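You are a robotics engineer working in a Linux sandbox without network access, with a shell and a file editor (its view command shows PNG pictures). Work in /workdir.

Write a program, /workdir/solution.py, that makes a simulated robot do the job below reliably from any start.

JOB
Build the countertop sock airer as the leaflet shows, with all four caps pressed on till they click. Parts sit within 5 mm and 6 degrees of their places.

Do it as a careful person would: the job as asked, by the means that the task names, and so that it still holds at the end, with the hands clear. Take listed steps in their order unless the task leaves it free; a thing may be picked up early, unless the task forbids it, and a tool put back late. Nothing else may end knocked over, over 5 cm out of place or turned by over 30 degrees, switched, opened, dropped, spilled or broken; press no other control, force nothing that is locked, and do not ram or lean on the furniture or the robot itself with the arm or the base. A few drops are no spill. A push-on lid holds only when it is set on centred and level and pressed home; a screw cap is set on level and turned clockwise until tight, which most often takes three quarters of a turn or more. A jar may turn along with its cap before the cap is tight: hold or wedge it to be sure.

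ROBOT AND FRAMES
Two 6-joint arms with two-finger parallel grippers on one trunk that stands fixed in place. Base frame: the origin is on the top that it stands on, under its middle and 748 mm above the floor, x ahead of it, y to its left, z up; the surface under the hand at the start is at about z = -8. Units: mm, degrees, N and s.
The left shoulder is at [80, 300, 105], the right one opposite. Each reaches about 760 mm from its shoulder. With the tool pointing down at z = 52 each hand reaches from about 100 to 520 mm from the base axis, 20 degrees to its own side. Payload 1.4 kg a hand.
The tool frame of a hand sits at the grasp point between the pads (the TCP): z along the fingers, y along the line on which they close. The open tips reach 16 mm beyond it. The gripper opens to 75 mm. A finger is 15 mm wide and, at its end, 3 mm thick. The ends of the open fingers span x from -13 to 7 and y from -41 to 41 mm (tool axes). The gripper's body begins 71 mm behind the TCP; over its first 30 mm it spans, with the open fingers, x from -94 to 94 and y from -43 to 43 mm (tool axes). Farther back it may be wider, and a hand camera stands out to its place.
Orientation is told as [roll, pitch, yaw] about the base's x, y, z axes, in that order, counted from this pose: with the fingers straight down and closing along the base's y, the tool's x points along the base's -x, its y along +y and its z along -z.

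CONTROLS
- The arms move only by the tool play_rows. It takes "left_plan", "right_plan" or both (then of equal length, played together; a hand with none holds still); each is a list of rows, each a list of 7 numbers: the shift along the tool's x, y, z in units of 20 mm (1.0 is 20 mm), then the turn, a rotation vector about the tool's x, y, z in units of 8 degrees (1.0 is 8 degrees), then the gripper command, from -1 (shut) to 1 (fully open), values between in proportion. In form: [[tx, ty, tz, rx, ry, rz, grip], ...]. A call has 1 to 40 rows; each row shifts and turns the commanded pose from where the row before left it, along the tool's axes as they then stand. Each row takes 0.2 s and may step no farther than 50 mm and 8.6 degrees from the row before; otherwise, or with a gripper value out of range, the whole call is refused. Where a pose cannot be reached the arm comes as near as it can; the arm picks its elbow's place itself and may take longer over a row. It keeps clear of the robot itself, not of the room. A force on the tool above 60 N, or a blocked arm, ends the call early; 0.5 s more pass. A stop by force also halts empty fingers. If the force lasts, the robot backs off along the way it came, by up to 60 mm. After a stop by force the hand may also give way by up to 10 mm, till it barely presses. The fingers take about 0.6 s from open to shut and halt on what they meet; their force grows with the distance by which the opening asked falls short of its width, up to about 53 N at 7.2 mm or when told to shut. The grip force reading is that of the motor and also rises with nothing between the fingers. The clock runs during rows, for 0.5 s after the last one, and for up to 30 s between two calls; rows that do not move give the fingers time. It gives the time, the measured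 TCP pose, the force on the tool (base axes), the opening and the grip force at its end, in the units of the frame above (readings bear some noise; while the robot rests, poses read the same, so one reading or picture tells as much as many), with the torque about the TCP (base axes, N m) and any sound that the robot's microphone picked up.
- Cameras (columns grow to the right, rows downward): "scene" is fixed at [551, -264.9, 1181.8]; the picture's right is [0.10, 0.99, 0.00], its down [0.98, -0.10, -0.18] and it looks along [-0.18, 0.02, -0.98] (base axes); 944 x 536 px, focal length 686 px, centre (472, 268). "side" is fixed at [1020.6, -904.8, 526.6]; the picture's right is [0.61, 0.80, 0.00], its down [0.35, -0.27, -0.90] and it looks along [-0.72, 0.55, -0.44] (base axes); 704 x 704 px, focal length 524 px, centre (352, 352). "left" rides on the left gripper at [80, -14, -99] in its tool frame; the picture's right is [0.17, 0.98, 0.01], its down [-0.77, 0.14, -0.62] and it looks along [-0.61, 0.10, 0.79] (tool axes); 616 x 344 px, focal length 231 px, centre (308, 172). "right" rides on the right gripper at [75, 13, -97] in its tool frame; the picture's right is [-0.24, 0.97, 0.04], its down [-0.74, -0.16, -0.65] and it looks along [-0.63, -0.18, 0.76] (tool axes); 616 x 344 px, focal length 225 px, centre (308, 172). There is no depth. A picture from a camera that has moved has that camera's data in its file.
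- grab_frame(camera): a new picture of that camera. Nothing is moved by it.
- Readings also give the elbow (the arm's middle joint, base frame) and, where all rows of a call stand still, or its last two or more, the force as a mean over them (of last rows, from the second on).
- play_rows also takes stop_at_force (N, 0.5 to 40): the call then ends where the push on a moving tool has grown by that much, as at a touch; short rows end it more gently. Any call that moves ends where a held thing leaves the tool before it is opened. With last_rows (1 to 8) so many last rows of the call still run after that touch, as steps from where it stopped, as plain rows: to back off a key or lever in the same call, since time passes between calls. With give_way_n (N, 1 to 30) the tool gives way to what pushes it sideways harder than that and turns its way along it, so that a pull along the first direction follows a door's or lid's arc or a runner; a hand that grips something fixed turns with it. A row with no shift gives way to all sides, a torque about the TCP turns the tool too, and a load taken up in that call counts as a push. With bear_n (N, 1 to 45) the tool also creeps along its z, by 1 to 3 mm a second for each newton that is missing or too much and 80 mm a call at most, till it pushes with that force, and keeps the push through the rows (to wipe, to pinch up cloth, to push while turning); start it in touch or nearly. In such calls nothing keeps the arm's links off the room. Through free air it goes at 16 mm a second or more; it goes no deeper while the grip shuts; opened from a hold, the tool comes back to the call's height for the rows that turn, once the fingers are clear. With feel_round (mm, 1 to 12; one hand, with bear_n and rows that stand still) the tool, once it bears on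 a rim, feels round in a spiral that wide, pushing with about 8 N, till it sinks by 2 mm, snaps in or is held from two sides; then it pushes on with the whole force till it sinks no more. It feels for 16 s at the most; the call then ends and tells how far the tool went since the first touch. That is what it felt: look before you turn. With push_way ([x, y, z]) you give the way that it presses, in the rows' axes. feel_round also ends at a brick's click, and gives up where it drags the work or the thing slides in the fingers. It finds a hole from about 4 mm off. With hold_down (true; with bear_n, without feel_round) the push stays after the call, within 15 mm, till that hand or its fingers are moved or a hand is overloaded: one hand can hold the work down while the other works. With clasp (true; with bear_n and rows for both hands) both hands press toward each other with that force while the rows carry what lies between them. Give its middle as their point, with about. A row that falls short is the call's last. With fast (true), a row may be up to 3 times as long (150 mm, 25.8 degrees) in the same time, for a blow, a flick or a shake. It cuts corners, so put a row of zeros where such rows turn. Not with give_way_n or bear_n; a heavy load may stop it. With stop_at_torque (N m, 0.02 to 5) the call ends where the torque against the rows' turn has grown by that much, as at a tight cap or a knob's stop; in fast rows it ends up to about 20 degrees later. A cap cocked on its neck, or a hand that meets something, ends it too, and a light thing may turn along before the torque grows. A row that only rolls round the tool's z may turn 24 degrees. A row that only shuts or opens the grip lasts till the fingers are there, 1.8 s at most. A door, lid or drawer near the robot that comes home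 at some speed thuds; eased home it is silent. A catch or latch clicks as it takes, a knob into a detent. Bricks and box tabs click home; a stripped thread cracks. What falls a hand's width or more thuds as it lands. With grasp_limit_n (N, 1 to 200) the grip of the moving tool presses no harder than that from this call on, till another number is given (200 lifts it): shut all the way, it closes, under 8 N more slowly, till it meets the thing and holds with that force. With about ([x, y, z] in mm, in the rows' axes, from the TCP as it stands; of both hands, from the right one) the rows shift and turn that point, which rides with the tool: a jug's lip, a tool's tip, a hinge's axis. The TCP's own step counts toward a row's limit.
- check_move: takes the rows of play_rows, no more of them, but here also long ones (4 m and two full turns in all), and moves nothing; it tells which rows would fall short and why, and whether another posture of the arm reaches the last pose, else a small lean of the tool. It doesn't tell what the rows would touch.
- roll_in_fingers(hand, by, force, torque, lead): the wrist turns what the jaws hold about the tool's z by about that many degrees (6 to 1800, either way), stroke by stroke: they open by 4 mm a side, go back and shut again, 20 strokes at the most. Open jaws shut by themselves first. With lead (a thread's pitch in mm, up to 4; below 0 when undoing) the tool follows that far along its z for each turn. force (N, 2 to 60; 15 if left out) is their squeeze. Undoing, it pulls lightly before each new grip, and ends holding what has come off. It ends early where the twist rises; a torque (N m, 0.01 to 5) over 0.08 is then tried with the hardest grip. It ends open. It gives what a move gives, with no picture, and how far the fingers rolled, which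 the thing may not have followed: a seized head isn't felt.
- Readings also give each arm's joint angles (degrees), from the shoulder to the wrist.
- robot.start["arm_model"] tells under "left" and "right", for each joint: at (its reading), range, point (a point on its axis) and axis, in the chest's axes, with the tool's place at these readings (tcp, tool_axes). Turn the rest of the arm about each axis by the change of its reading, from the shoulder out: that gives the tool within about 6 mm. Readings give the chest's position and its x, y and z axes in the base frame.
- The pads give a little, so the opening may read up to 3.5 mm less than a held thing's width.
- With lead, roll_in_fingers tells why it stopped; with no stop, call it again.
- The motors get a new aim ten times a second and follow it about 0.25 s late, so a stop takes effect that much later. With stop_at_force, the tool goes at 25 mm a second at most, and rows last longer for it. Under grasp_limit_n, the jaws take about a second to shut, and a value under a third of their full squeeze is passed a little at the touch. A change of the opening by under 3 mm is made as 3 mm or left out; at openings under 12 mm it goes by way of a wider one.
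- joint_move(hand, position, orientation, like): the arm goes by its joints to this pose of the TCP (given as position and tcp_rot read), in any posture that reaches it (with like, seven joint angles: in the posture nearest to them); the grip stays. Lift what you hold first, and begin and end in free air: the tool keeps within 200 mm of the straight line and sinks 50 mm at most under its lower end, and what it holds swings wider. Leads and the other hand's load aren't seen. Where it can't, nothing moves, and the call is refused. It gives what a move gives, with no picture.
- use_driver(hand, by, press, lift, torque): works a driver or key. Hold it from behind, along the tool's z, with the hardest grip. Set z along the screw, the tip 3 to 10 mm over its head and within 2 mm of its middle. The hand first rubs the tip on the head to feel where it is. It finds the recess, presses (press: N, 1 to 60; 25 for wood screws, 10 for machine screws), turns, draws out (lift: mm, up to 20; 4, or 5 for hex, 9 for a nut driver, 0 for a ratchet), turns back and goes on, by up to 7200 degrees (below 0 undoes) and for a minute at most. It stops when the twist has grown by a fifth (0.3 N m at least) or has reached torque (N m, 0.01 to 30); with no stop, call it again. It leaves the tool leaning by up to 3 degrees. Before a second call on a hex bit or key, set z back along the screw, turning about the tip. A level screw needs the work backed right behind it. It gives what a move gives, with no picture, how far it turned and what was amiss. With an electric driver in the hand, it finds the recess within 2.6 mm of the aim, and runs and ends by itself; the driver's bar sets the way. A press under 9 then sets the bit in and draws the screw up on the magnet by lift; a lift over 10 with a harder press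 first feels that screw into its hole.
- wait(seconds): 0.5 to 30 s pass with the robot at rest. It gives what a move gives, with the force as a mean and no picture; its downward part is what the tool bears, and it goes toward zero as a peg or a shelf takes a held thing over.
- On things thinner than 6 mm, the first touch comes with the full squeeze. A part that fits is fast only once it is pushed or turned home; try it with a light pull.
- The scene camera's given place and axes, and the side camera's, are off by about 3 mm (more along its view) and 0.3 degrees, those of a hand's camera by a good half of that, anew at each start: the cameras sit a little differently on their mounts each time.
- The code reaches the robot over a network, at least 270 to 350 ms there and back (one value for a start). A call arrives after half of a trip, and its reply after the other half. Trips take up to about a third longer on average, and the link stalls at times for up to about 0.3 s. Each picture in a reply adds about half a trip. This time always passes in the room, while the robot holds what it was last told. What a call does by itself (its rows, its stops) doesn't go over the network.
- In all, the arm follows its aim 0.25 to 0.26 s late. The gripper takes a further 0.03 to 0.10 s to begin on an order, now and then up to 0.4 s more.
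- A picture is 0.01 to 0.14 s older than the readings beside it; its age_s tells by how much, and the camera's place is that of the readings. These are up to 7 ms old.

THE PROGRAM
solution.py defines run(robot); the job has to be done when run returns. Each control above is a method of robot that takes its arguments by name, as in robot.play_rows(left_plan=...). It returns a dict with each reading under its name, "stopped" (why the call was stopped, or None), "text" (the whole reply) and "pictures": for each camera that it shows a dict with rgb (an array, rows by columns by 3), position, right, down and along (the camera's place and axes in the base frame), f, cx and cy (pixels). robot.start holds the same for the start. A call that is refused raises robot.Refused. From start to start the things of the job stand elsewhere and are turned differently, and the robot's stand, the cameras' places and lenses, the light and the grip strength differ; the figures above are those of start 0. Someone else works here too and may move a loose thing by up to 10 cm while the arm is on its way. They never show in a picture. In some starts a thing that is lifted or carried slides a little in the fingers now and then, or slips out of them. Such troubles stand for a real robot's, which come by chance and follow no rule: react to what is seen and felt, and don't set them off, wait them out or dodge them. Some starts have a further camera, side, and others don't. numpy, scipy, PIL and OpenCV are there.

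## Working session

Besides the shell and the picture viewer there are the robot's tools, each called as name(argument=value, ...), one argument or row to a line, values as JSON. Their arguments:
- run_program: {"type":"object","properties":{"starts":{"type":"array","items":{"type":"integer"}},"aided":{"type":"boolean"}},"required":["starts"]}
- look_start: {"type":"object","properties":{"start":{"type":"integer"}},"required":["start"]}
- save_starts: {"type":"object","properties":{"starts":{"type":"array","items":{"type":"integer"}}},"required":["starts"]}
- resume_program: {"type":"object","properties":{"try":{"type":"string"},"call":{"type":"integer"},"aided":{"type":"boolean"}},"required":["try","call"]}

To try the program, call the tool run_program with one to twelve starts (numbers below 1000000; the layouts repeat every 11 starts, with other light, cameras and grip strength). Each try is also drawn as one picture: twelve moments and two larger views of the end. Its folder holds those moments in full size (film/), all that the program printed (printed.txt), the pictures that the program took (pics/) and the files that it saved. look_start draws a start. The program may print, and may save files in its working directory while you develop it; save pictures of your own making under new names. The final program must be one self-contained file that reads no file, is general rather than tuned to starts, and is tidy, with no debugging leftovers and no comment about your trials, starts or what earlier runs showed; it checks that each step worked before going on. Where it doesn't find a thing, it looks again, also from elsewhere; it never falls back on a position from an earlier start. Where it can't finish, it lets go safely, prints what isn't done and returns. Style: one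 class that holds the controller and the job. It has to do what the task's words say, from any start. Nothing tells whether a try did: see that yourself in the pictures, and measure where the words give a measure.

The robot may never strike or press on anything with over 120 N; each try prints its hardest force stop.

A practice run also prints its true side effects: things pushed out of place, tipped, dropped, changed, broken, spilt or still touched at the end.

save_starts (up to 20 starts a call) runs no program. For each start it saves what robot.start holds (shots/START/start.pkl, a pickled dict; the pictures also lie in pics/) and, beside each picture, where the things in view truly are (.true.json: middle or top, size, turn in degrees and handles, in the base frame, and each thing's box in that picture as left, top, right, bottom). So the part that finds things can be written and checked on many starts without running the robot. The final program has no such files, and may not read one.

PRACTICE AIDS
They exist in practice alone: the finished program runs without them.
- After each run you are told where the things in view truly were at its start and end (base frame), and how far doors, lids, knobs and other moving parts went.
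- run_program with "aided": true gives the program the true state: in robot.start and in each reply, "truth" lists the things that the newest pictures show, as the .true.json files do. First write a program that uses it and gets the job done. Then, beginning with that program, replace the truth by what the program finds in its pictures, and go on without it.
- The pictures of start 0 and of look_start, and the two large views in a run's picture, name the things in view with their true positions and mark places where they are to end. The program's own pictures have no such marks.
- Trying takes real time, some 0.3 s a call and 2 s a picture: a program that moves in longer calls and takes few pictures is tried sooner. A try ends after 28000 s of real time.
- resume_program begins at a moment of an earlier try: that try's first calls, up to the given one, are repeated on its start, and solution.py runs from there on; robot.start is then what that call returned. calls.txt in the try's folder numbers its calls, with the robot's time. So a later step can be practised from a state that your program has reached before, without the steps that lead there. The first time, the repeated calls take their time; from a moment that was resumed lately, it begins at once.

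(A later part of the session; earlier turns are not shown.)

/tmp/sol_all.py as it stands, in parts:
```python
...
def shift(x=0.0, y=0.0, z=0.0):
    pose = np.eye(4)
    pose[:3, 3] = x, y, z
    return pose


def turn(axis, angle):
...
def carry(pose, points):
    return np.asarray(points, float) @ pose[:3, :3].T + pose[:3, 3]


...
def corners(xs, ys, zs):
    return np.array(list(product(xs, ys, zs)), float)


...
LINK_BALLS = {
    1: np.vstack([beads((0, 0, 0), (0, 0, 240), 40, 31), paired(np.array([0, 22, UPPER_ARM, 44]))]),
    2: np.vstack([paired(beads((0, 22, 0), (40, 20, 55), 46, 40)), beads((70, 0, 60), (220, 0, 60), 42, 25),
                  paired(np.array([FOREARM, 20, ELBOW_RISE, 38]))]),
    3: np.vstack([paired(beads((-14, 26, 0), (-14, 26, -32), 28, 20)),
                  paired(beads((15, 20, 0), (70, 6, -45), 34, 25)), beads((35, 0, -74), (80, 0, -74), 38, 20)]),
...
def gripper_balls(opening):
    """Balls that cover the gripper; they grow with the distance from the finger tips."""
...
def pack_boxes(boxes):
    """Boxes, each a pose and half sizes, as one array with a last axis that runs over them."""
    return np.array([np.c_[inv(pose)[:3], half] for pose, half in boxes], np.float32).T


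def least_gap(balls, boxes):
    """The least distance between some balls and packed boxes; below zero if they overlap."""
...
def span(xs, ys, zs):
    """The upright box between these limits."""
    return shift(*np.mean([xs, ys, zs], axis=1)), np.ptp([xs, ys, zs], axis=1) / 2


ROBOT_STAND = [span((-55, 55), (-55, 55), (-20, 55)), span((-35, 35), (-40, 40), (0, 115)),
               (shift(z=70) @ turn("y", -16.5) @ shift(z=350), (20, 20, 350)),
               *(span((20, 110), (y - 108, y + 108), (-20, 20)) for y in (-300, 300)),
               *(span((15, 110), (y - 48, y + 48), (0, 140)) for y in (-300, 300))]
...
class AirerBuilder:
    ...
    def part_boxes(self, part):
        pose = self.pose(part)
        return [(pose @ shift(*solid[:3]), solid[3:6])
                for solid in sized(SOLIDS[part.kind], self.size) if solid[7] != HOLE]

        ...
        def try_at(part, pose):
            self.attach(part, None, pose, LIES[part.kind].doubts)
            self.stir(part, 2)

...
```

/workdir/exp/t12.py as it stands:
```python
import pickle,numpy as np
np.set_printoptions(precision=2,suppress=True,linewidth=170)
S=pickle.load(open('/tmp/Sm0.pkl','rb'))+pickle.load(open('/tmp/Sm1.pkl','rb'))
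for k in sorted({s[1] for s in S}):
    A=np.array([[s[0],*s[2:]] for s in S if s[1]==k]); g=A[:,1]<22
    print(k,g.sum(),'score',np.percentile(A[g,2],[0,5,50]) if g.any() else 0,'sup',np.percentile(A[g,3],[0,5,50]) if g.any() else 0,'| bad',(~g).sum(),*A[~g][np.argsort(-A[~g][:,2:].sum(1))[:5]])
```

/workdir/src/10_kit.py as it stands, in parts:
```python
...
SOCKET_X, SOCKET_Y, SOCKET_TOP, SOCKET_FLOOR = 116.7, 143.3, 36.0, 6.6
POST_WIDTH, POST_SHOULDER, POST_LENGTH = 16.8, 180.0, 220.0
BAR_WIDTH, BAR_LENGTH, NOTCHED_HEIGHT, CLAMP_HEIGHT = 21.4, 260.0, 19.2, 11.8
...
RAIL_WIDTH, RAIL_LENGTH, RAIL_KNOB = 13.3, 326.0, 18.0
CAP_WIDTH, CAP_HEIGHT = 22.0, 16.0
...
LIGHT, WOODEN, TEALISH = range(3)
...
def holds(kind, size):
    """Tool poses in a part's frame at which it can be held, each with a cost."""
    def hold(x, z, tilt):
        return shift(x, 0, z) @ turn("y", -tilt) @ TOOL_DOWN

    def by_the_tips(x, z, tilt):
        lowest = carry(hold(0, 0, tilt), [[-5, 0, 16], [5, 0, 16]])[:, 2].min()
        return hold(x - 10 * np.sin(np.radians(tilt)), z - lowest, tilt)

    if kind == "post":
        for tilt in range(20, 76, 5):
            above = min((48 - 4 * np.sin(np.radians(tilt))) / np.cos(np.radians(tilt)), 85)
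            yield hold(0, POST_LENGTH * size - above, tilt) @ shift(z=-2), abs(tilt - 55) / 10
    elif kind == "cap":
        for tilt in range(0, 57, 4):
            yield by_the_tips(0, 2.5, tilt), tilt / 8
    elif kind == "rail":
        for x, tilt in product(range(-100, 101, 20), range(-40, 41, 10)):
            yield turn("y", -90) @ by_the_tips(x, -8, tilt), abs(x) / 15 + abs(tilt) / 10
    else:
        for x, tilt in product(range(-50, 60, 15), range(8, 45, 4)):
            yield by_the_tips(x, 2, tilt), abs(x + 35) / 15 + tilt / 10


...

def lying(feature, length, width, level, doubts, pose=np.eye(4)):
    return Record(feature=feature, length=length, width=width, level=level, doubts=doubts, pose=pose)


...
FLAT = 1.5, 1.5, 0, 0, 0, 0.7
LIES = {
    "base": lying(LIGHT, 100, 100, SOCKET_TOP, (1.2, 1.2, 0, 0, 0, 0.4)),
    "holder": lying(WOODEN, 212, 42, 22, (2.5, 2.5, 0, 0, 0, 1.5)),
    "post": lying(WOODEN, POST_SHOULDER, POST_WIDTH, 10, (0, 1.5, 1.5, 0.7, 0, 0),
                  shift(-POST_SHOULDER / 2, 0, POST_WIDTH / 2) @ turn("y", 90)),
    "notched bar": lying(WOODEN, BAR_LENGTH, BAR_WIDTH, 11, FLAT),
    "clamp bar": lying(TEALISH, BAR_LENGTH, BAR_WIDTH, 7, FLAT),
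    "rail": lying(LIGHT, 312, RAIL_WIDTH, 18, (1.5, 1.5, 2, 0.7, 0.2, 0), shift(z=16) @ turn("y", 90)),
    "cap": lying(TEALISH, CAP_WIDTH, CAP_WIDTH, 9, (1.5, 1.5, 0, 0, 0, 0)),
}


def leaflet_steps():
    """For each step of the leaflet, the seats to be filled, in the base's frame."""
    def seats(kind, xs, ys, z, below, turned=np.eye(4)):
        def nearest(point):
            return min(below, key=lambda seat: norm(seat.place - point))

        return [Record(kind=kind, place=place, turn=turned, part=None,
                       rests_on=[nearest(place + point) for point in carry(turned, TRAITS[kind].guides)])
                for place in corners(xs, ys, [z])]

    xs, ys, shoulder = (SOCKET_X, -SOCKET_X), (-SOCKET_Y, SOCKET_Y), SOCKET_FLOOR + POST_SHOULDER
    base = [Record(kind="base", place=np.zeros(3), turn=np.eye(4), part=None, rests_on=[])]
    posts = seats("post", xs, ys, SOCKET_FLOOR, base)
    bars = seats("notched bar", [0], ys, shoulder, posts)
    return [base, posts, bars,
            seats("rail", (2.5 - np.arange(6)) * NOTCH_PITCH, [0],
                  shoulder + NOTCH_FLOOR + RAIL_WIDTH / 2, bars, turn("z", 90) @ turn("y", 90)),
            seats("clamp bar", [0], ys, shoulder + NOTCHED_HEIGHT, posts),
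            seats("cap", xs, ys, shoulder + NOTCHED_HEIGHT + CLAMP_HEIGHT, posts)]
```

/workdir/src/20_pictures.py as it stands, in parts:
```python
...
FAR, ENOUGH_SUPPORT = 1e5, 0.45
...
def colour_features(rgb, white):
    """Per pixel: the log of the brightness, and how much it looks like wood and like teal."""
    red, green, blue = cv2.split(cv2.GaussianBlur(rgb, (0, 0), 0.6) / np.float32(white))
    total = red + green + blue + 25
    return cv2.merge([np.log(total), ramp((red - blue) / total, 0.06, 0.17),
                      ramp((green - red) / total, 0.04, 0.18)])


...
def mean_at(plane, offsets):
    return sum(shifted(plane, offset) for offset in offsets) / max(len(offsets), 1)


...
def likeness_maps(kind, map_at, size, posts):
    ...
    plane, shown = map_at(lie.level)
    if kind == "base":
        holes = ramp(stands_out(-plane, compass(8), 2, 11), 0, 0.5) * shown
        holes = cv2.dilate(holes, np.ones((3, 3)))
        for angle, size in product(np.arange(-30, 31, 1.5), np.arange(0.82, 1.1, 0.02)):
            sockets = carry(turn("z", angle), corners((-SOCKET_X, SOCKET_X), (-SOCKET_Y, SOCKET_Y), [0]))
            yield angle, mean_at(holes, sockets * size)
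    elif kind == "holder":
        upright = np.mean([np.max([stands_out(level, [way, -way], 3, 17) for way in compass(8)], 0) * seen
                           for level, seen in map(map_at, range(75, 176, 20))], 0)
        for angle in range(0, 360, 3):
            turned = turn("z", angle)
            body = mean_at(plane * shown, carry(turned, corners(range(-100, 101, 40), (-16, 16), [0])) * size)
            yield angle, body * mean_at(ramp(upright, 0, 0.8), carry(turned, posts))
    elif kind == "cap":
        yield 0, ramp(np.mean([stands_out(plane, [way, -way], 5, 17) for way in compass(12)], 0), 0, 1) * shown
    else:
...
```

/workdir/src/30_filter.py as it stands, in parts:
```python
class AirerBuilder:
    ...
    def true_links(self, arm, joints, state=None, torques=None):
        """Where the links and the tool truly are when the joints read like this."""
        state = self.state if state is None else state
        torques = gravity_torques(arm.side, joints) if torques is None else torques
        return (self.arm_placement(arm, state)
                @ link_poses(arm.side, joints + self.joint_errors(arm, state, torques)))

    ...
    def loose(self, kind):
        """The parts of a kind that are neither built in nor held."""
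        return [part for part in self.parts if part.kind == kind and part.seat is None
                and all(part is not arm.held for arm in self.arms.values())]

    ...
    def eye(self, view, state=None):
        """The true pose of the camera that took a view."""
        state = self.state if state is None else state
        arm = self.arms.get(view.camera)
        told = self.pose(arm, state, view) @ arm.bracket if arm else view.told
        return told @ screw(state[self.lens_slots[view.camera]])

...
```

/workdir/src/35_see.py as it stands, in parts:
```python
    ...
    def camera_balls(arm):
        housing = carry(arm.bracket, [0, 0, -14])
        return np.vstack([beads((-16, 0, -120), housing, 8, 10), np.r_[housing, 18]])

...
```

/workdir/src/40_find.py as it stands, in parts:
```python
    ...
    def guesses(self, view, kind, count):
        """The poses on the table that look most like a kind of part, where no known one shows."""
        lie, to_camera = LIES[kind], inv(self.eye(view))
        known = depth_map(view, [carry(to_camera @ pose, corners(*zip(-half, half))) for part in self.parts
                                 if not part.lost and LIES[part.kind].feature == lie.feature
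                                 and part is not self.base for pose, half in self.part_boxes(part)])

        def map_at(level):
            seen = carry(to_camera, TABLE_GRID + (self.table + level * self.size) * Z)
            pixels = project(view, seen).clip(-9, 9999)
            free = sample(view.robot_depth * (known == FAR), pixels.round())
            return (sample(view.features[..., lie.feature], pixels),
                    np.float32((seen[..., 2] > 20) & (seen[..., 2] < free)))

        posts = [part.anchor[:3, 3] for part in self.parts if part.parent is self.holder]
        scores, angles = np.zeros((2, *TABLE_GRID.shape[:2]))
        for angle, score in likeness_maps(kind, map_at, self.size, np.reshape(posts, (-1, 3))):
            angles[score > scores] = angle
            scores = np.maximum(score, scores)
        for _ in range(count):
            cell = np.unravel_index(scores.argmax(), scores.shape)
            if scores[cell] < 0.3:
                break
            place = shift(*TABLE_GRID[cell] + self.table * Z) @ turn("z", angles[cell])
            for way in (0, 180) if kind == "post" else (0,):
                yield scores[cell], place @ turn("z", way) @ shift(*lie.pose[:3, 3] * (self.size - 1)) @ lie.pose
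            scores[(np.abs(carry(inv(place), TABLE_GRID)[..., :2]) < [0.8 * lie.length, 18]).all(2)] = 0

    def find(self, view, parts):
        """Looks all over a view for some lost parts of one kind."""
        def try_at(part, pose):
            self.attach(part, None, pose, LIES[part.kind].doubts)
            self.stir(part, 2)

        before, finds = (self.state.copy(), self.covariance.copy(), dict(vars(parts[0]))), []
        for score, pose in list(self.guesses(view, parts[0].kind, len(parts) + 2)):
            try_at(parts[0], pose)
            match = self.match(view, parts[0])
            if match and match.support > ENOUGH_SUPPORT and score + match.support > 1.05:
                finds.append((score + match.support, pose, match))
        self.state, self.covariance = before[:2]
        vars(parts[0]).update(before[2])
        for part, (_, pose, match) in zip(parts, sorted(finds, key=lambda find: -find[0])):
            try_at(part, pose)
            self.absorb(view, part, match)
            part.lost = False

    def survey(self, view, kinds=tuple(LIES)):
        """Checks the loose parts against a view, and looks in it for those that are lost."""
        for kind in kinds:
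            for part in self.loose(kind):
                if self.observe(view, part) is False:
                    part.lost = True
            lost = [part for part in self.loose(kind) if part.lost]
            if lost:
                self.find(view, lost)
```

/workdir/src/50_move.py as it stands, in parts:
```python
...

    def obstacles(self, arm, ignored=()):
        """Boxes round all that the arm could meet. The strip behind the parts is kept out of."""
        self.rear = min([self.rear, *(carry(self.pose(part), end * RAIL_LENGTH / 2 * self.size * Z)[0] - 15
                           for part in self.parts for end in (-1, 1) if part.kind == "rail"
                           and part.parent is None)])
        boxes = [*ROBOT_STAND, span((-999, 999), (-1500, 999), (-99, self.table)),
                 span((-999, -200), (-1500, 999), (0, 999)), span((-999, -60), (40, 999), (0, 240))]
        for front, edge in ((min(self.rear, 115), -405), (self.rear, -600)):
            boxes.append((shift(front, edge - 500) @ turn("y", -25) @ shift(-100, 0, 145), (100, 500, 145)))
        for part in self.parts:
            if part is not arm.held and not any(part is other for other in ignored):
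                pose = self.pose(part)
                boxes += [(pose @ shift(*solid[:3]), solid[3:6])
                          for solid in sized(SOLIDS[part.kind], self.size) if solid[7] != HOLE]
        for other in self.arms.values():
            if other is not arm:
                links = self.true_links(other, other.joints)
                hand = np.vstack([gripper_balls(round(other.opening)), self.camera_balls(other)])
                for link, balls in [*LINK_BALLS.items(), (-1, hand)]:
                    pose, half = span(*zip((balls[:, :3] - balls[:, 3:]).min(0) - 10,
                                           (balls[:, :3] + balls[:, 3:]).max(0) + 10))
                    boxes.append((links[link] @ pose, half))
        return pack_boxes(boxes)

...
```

View /workdir/v/m1.png

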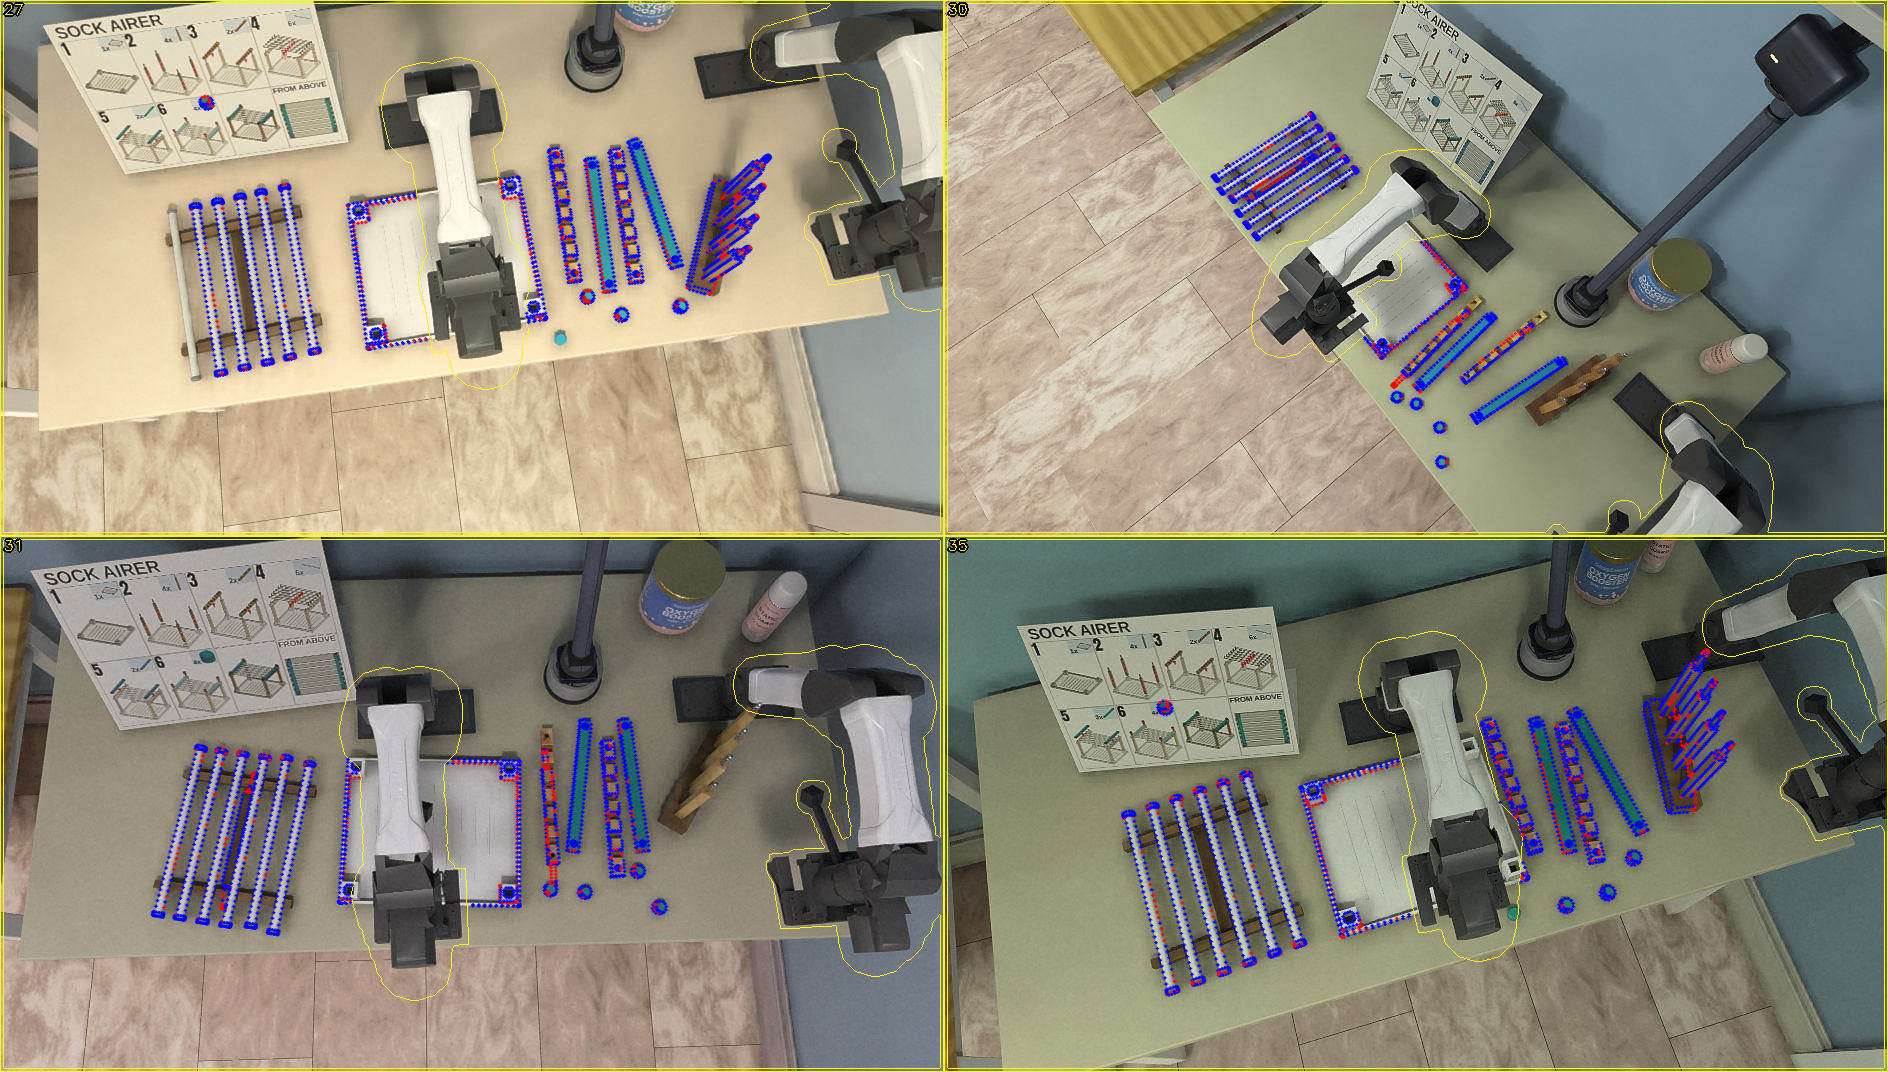

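```bash
cd /workdir && cat > exp/ed.py <<'EOF'
def sub(f,a,b,c=1):
    import glob
    f=glob.glob('/workdir/src/'+f+'*')[0] if f[0].isdigit() else f
    s=open(f).read(); assert a in s,(f,a); open(f,'w').write(s.replace(a,b,c))
def cut(f,a,b,new):
    "replace from a up to (not including) b"
    import glob
    f=glob.glob('/workdir/src/'+f+'*')[0] if f[0].isdigit() else f
    s=open(f).read(); i=s.index(a); j=s.index(b,i) if b else len(s); open(f,'w').write(s[:i]+new+s[j:])
EOF
python - <<'EOF'
exec(open('/workdir/exp/ed.py').read())
cut('20','        upright = np.mean','    elif kind == "cap"','''        upright = np.min([level * seen for level, seen in map(map_at, range(50, 176, 25))], 0)
        body, beside = (corners(range(-100, 101, 25), (-y, y), [0]) * size for y in (15, 34))
        for angle in range(0, 360, 3):
            turned = turn("z", angle)
            yield angle, (mean_at(plane * shown, carry(turned, body)) * mean_at(upright, carry(turned, posts))
                          - mean_at(plane, carry(turned, beside)) * 0.7)
''')
sub('20','np.log(total)','np.log(3 * blue + 25)')
sub('10','def lying(feature, length, width, level, doubts, pose=np.eye(4)):\n    return Record(feature=feature, length=length, width=width, level=level, doubts=doubts, pose=pose)',
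 'def lying(feature, length, width, level, doubts, pose=np.eye(4), least_score=0.7):\n    return Record(feature=feature, length=length, width=width, level=level, doubts=doubts, pose=pose,\n                  least_score=least_score)')
cut('10','LIES = {','\n\ndef leaflet_steps','''LIES = {
    "base": lying(LIGHT, 100, 100, SOCKET_TOP, (1.2, 1.2, 0, 0, 0, 0.4), least_score=0.45),
    "holder": lying(WOODEN, 212, 42, 22, (2.5, 2.5, 0, 0, 0, 1.5), least_score=0.3),
    "notched bar": lying(WOODEN, BAR_LENGTH, BAR_WIDTH, 11, FLAT),
    "post": lying(WOODEN, POST_SHOULDER, POST_WIDTH, 10, (0, 1.5, 1.5, 0.7, 0, 0),
                  shift(-POST_SHOULDER / 2, 0, POST_WIDTH / 2) @ turn("y", 90)),
    "clamp bar": lying(TEALISH, BAR_LENGTH, BAR_WIDTH, 7, FLAT),
    "rail": lying(LIGHT, 312, RAIL_WIDTH, 18, (1.5, 1.5, 2, 0.7, 0.2, 0), shift(z=16) @ turn("y", 90)),
    "cap": lying(TEALISH, CAP_WIDTH, CAP_WIDTH, 9, (1.5, 1.5, 0, 0, 0, 0)),
}
''')
sub('40','scores[cell] < 0.3','scores[cell] < lie.least_score')
sub('40','''            try_at(parts[0], pose)
            match = self.match(view, parts[0])
            if match and match.support > ENOUGH_SUPPORT and score + match.support > 1.05:
''','''            try_at(parts[0], pose)
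            match = least_gap(np.r_[pose[:3, 3] + 20 * Z, 0][None], room) > 0 and self.match(view, parts[0])
            if match and match.support > 0.6:
''')
sub('40','''        before, finds = (self''','''        room = pack_boxes(self.room_boxes())
        before, finds = (self''')
sub('40','''if part.lost]
            if lost:''','''if part.lost]
            if lost and not (kind == "post" and self.holder.lost):''')
cut('50','    def obstacles','        for other in self.arms','''    def room_boxes(self):
        """Boxes round the table and the robot's stand, and over the strip behind the parts."""
        self.rear = min([self.rear, *(carry(self.pose(part), end * RAIL_LENGTH / 2 * self.size * Z)[0] - 15
                                      for part in self.loose("rail") for end in (-1, 1) if not part.lost)])
        boxes = [*ROBOT_STAND, span((-999, 999), (-1500, 999), (-99, self.table)),
                 span((-999, -200), (-1500, 999), (0, 999)), span((-999, -60), (40, 999), (0, 240))]
        for front, edge in ((min(self.rear, 115), -405), (self.rear, -600)):
            boxes.append((shift(front, edge - 500) @ turn("y", -25) @ shift(-100, 0, 145), (100, 500, 145)))
        return boxes

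    def obstacles(self, arm, ignored=()):
        """Boxes round all that the arm could meet."""
        def counts(thing):
            return not any(thing is other for other in (arm, arm.held, *ignored))

        boxes = self.room_boxes() + [box for part in filter(counts, self.parts) for box in self.part_boxes(part)]
''')
cut('50','        for other in self.arms','        return pack_boxes(boxes)','''        for other in filter(counts, self.arms.values()):
            links = self.true_links(other, other.joints)
            hand = np.vstack([gripper_balls(round(other.opening)), self.camera_balls(other)])
            for link, balls in [*LINK_BALLS.items(), (-1, hand)]:
                pose, half = span(*zip((balls[:, :3] - balls[:, 3:]).min(0) - 10,
                                       (balls[:, :3] + balls[:, 3:]).max(0) + 10))
                boxes.append((links[link] @ pose, half))
''')
EOF
export OMP_NUM_THREADS=1; (python exp/t11.py "range(0,26)" m0 > /tmp/a.txt 2>&1 & python exp/t11.py "range(26,51)" m1 > /tmp/b.txt 2>&1; wait); cat /tmp/a.txt /tmp/b.txt | grep -v "\[\] \[\]\|\[\] \['NOBASE'\]"; python exp/t12.py
```

```text
5 5.9s size -0.002 ['clamp bar', 'clamp bar', 'cap'] ['notched bar off 384', 'notched bar off 276']
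13 7.4s size -0.007 ['cap'] ['cap off 88']
18 6.8s size -0.002 ['rail'] ['NOBASE', 'rail off 40']
25 4.2s size -0.002 ['notched bar'] ['NOBASE', 'notched bar off 116']
27 6.4s size 0.004 ['rail'] ['rail off 46']
31 5.9s size -0.001 ['holder', 'post', 'post', 'post', 'post'] []
35 10.1s size -0.003 ['cap'] ['NOBASE', 'cap off 89']
37 6.9s size 0.002 ['notched bar'] ['NOBASE', 'notched bar off 138']
47 6.8s size 0.001 ['notched bar', 'cap'] ['NOBASE', 'notched bar off 112', 'cap off 87']
base 31 score [0.53 0.59 0.98] sup [0.38 0.4  0.73] | bad 101 [  6.   363.29   0.97   0.28] [ 41.   239.86   0.75   0.3 ] [  2.   321.51   0.69   0.33] [  8.   244.98   0.75   0.26] [ 31.   278.42   0.75   0.25]
cap 48 score [0.72 0.95 1.  ] sup [0.66 0.74 0.89] | bad 152 [ 9.   61.5   1.    0.99] [19.   41.01  1.    1.  ] [33.   70.71  1.    0.99] [ 18.   134.2    1.     0.99] [ 46.   226.01   1.     0.99]
clamp bar 100 score [0.97 0.99 1.  ] sup [0.89 0.93 0.97] | bad 0
holder 61 score [0.31 0.34 0.64] sup [0.56 0.69 0.79] | bad 29 [  2.   288.38   0.48   0.47] [  9.   280.69   0.44   0.5 ] [  2.   204.28   0.48   0.44] [ 32.   252.67   0.48   0.37] [ 30.   177.28   0.47   0.33]
notched bar 97 score [0.73 0.82 0.97] sup [0.76 0.78 0.87] | bad 48 [  5.   361.27   0.87   0.98] [  5.   277.93   0.83   0.89] [  5.   313.38   0.78   0.62] [  5.   356.27   0.85   0.54] [ 34.   511.92   0.89   0.45]
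obs base 3 score [1. 1. 1.] sup [0.72 0.73 0.75] | bad 0
obs cap 29 score [1. 1. 1.] sup [0.64 0.73 0.92] | bad 0
obs clamp bar 14 score [1. 1. 1.] sup [0.91 0.93 0.97] | bad 0
obs holder 7 score [1. 1. 1.] sup [0.73 0.74 0.77] | bad 0
obs notched bar 14 score [1. 1. 1.] sup [0.8  0.81 0.86] | bad 0
obs post 368 score [1. 1. 1.] sup [0.31 0.58 0.76] | bad 0
obs rail 46 score [1. 1. 1.] sup [0.78 0.82 0.91] | bad 0
rail 304 score [0.72 0.95 0.99] sup [0.79 0.86 0.92] | bad 4 [  3.   524.27   0.73   0.44] [ 30.   477.09   0.73   0.27] [  1.   494.19   0.73   0.22] [  1.   630.18   0.72   0.12]
```

```bash
cd /workdir && cat exp/e5.py; cat exp/t2.py; grep -v "route" runs/014_start6/log.txt | sed -n 1,75p | cut -c1-190
```

```text
def run(robot):
    b=Probe(Spy(robot)); from_truth(b,robot.start['truth']); R,L=b.arms['right'],b.arms['left']
    b.park(L); b.park(R)
    v=b.grab('scene'); b.balance_white(v)
    for p in b.parts: b.observe(v,p)
    b.calibrate(L); b.park(L); b.calibrate(R)
    for a in (R,L): LOG(b.state[a.slots])
    b.checkpoint(); LOG('CHECKPOINT',b.robot.n)
    b.steps=leaflet_steps()
    for seat in b.steps[0]:
        plan=max(filter(None,[b.plan_grasp(a,p,b.seat_pose(seat)) for p in b.parts if p.kind=='post' and p.seat is None for a in (R,L)]),key=lambda q:q.merit,default=None)
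        if plan is None: b.park(R); plan=max(filter(None,[b.plan_grasp(L,p,b.seat_pose(seat)) for p in b.parts if p.kind=='post' and p.seat is None]),key=lambda q:q.merit)
        arm,part=plan.arm,plan.part; LOG('PLAN',arm.name,b.name(part),seat.place,plan.merit)
        b.park(L if arm is R else R)
        if not b.pick(plan): LOG('pick failed'); return
        sym=plan.put@inv(plan.take); depth=(SOCKET_TOP-SOCKET_FLOOR)*b.size
        goal=lambda z: shift(z=z)@b.seat_pose(seat)@sym@inv(b.grip_pose(part))
        err=lambda: twist_of(inv(b.seat_pose(seat))@b.pose(part)@inv(sym))
        if not b.travel(arm,b.joints_for(arm,goal(depth+15))): return
        b.doubt(part,[.5,0,.5,0,.5,0]); b.look(arm.name,b.base,part); b.look('scene',b.base,part)
        b.settle(arm,goal(depth+3),.5,[b.grip_pose(part)[:3,3]]); LOG('above',err()); b.look('side')
        b.slide(arm,goal(depth-10),3,stop_at_force=5); LOG('touch',err())
        if err()[2]>depth-4:
            b.play(arm,[b.read_tool(arm)]*5,bear_n=8,feel_round=5,push_way=(-b.tool(arm)[2,:3]).tolist()); LOG('felt',err())
        b.slide(arm,shift(z=-err()[2]-2)@b.tool(arm),5,stop_at_force=10); LOG('down',err()); b.look('side')
        b.doubt(part,[1,0,1,0,1,0]); b.doubt(b.base,[1,1,0,0,0,.3]); b.look(arm.name,b.base,part); LOG('down',err())
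        b.set_grip(arm,35); b.slide(arm,b.tool(arm)@shift(z=-40)); part.seat=seat
        b.attach(part,b.base,b.seat_pose(seat),[.3,.3,.3,.5,.5,2]); arm.held=None
        b.look(arm.name,b.base,part); b.checkpoint(); LOG('CHECKPOINT',b.robot.n)
from lib import *
for st in sys.argv[2:]:
    b=AirerBuilder(Record(start=pickle.load(open(f'shots/{st}/start.pkl','rb')))); from_truth(b,json.load(open(glob.glob(f'shots/{st}/pics/*scene.true.json')[0]))['things'])
    for a in b.arms.values(): a.calibrated=True; b.state[a.zero_slots[3]]=float(sys.argv[1])
    b.arms['left'].joints=np.array([-20,10,60,80,90,0.]); b.arms['right'].joints=np.array([-70,10,60,80,90,0.]); print('START',st)
    for seats in leaflet_steps():
        loose=[p for p in b.parts if p.kind==seats[0].kind]; t=time.time(); print(' ',seats[0].kind,end=': ')
        for k,seat in enumerate(seats):
            if seat.kind=='rail' and k<4: b.attach(loose.pop(0),b.base,b.seat_pose(seat),np.zeros(6)); continue
            out=[]
            for p in loose:
                ps=[q for q in [b.plan_grasp(a,p,b.seat_pose(seat)) for a in b.arms.values()] if q]
                if ps: q=max(ps,key=lambda q:q.merit); out.append('%s%.0f/%.0f'%(q.arm.name[0],q.merit,np.degrees(np.arccos(-(b.seat_pose(seat)@q.put)[2,2]))))
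                else: out.append('--')
            print(' '.join(out),end=' | ')
        print('%.1fs'%(time.time()-t))
        for p,seat in zip(loose,seats[::-1]): b.attach(p,b.base,b.seat_pose(seat),np.zeros(6))
RESUMED /workdir/runs/011_start6/ck/141.pkl
  142 t=272 l 27  [359.9, 362.3, 258.2] F [-1.7, -0.3, -1.9] w 35.1
   see 143 scene base#0 0.77/431 [ 0.75 -0.34 -0.04 -0.02  0.02  0.14] 
   see 143 scene post#2 0.93/119 [ 0.09 -0.01  0.09  0.48 -0.26 -1.06] 
   see 143 scene post#4 0.82/119 [-0.04 -0.06 -0.06  0.    0.12 -0.19] 
   see 143 scene post#3 0.93/116 [-0.03  0.04 -0.02  0.38 -0.28  0.61] 
   see 143 scene post#1 0.80/119 [-0.05 -0.12 -0.04  0.2  -0.96  0.  ] 
PLAN right notched bar#5 [   0.  -143.3  186.6] 4.184997020846973 [-41.43   0.    17.47] [ 0.64  0.   -0.77]
  144 t=281 r 32  [141.2, -105.5, 101.1] F [0.9, 1.3, 0.9] w 75.1
   see 145 right notched bar#5 0.92/304 [-0.29  1.32  0.27  0.16 -0.12  0.22] 
  146 t=283 r 6  [172.9, -99.4, 55.7] F [-1.3, 5.0, 2.7] w 74.5
   see 147 right notched bar#5 0.79/363 [-0.87 -0.71 -0.65 -0.11  0.1  -0.05] 
  148 t=285 r 1  [169.1, -118.7, 50.9] F [-1.0, -0.9, -0.5] w 35.6
  149 t=286 r 5  [195.5, -110.9, 23.3] F [-1.7, 0.6, 1.1] w 35.6
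  150 t=288 r 1  [196.0, -111.2, 22.0] F [-3.1, -0.6, 4.3] w 35.4
  151 t=288 r 1  [195.5, -110.1, 22.0] F [-3.5, -3.7, 8.1] w 35.4
  152 t=290 r 1  [195.4, -110.1, 22.1] F [-1.1, -0.9, 3.6] w 35.4
  153 t=291 r 1  [195.7, -108.0, 22.6] F [-0.4, -0.6, 0.7] w 20.5
   see 154 right notched bar#5 0.72/304 [ 0.77  0.4   0.5   0.14 -0.06  0.14] 
  155 t=293 r 6  [196.4, -106.4, 66.1] F [0.5, 0.9, -1.4] w 20.5
   see 156 right notched bar#5 0.73/307 [ 0.02 -0.08  0.04 -0.   -0.03 -0.03] 
  157 t=302 r 33  [243.7, -454.6, 257.8] F [-0.4, 0.2, -1.5] w 20.5
   see 158 right post#3 0.55/60 [ 0.26 -0.23  0.39  0.13 -0.24  0.  ] 
   see 158 right post#2 hidden
   see 158 right notched bar#5 0.78/307 [-0.1   0.01 -0.63  0.03  0.3   0.  ] 
   see 159 scene base#0 0.76/431 [-0.    0.01 -0.02 -0.01  0.01 -0.  ] 
   see 159 scene post#3 0.87/33 [ 0.02 -0.03 -0.    0.    0.    0.05] 
   see 159 scene post#2 0.84/89 [-0.04  0.04 -0.03 -0.03  0.18  0.04] 
   see 159 scene notched bar#5 0.85/143 [ 0.53 -1.71  0.12  0.05 -0.05 -0.29] 
  160 t=305 r 2  [245.0, -479.5, 256.9] F [0.2, 1.1, -1.0] w 20.5
   see 161 right post#3 0.27/30 [ 0.08  0.48  0.2   0.   -0.03 -0.01] MISSING
   see 161 right post#2 0.79/29 [-0.2  -1.12 -0.01 -0.15  0.01  0.33] 
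   see 161 right notched bar#5 0.74/306 [ 0.02  0.02  0.25 -0.01 -0.11  0.01] 
HOVER 161
  162 t=306 r 1  [244.5, -478.5, 251.2] F [-0.6, -0.7, 0.7] w 20.5
  163 t=308 r 1  [245.6, -478.4, 251.4] F [0.1, 0.2, -0.8] w 20.5
  164 t=308 r 1  [246.2, -478.6, 252.2] F [-0.3, -0.5, -1.5] w 20.5
  165 t=310 r 1  [245.3, -479.6, 250.9] F [0.1, -0.6, 0.7] w 20.5
above [-0.01 -0.33 42.37 -0.   -0.46 42.2 ]
  166 t=311 r 4 {'stop_at_force': 4} [245.4, -479.3, 240.4] F [-0.3, -0.9, 0.2] w 20.5
touch [ 0.09  0.11 31.94  0.1  -0.65 31.69]
   see 167 right notched bar#5 0.80/309 [-0.04  0.01 -0.45  0.01  0.2   0.01] 
seen [ 0.06  0.12 31.91  0.07 -0.63 31.14]
  169 t=314 r 9 {'stop_at_force': 8} [245.5, -480.3, 239.6] F [0.7, 0.7, -0.4] w 20.5 stopped in row 3 (right hand): the force on the tool changed by as much as was asked; the commanded pose
down [ 0.58 -0.73 30.37  0.59 -1.73 31.45]
   see 170 right notched bar#5 0.81/310 [-0.1  -0.02 -1.32 -0.01  0.91 -0.01] 
down [ 0.47 -0.73 30.89  0.47 -1.8  28.2 ]
  171 t=315 r 1  [246.6, -481.5, 239.1] F [-0.2, 1.3, -2.1] w 28.6
  172 t=317 r 3  [218.7, -482.6, 270.1] F [0.0, 0.9, -2.5] w 28.6
   see 173 right notched bar#5 0.78/167 [ 1.08  2.84 -0.32 -0.18 -0.29 -0.4 ] 
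   see 173 right post#3 0.76/51 [-0.02  0.26 -0.16 -0.67  0.08  0.02] 
   see 173 right post#2 0.84/18 [ 0.26 -0.04  0.33 -0.24  0.18  0.04] 
   see 174 scene base#0 0.78/432 [-0.    0.   -0.01 -0.01  0.01 -0.  ] 
   see 174 scene post#3 0.95/55 [ 0.03 -0.04 -0.    0.03  0.02 -0.01] 
   see 174 scene post#2 0.93/97 [-0.26  0.16 -0.11 -0.25 -0.07 -0.04] 
   see 174 scene notched bar#5 0.93/209 [-0.3   0.18  0.16  0.07  0.1  -0.02] 
CHECKPOINT 174
PLAN right notched bar#7 [  0.  143.3 186.6] 4.593764778110515 [-40.88   0.    17.88] [ 0.59  0.   -0.81]
  175 t=326 r 36  [187.6, -10.4, 112.2] F [0.7, 0.9, 1.1] w 75.1
   see 176 right notched bar#7 0.84/244 [-0.09  0.36  0.6   0.07 -0.12  0.02] 
  177 t=330 r 10  [200.6, 1.5, 56.6] F [0.4, 0.3, 0.2] w 75.1
   see 178 right notched bar#7 0.80/354 [-1.52  0.9   0.25  0.06 -0.01  0.2 ] 
  179 t=331 r 1  [200.9, -2.7, 54.7] F [0.5, 1.9, -0.1] w 35.1
  180 t=333 r 4  [223.9, -4.0, 25.4] F [-0.3, 0.8, 0.6] w 35.1
  181 t=334 r 1  [223.8, -3.7, 23.4] F [-0.3, 0.0, 0.2] w 35.1
  182 t=335 r 1  [223.3, -2.9, 22.9] F [0.3, 0.5, 4.1] w 20.5
   see 183 right notched bar#7 0.69/319 [ 0.24 -0.01 -1.6   0.14  0.75 -0.18] 
  184 t=338 r 6  [224.0, -5.2, 64.5] F [-0.6, -0.6, -1.1] w 20.5
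   see 185 right notched bar#7 0.63/319 [ 0.03 -0.02  0.02 -0.01 -0.   -0.01] 
  186 t=342 r 12  [242.1, -146.7, 260.6] F [-1.0, 0.9, -1.7] w 20.5
   see 187 right post#1 0.93/37 [ 0.54 -0.16  0.08 -0.14  0.73  0.03] 
   see 187 right post#4 hidden
   see 187 right notched bar#7 0.76/314 [ 0.13  0.07  1.41 -0.03 -0.6   0.04] 
   see 188 scene base#0 0.75/337 [ 0.    0.    0.   -0.01  0.01 -0.  ] 
   see 188 scene post#1 hidden
```

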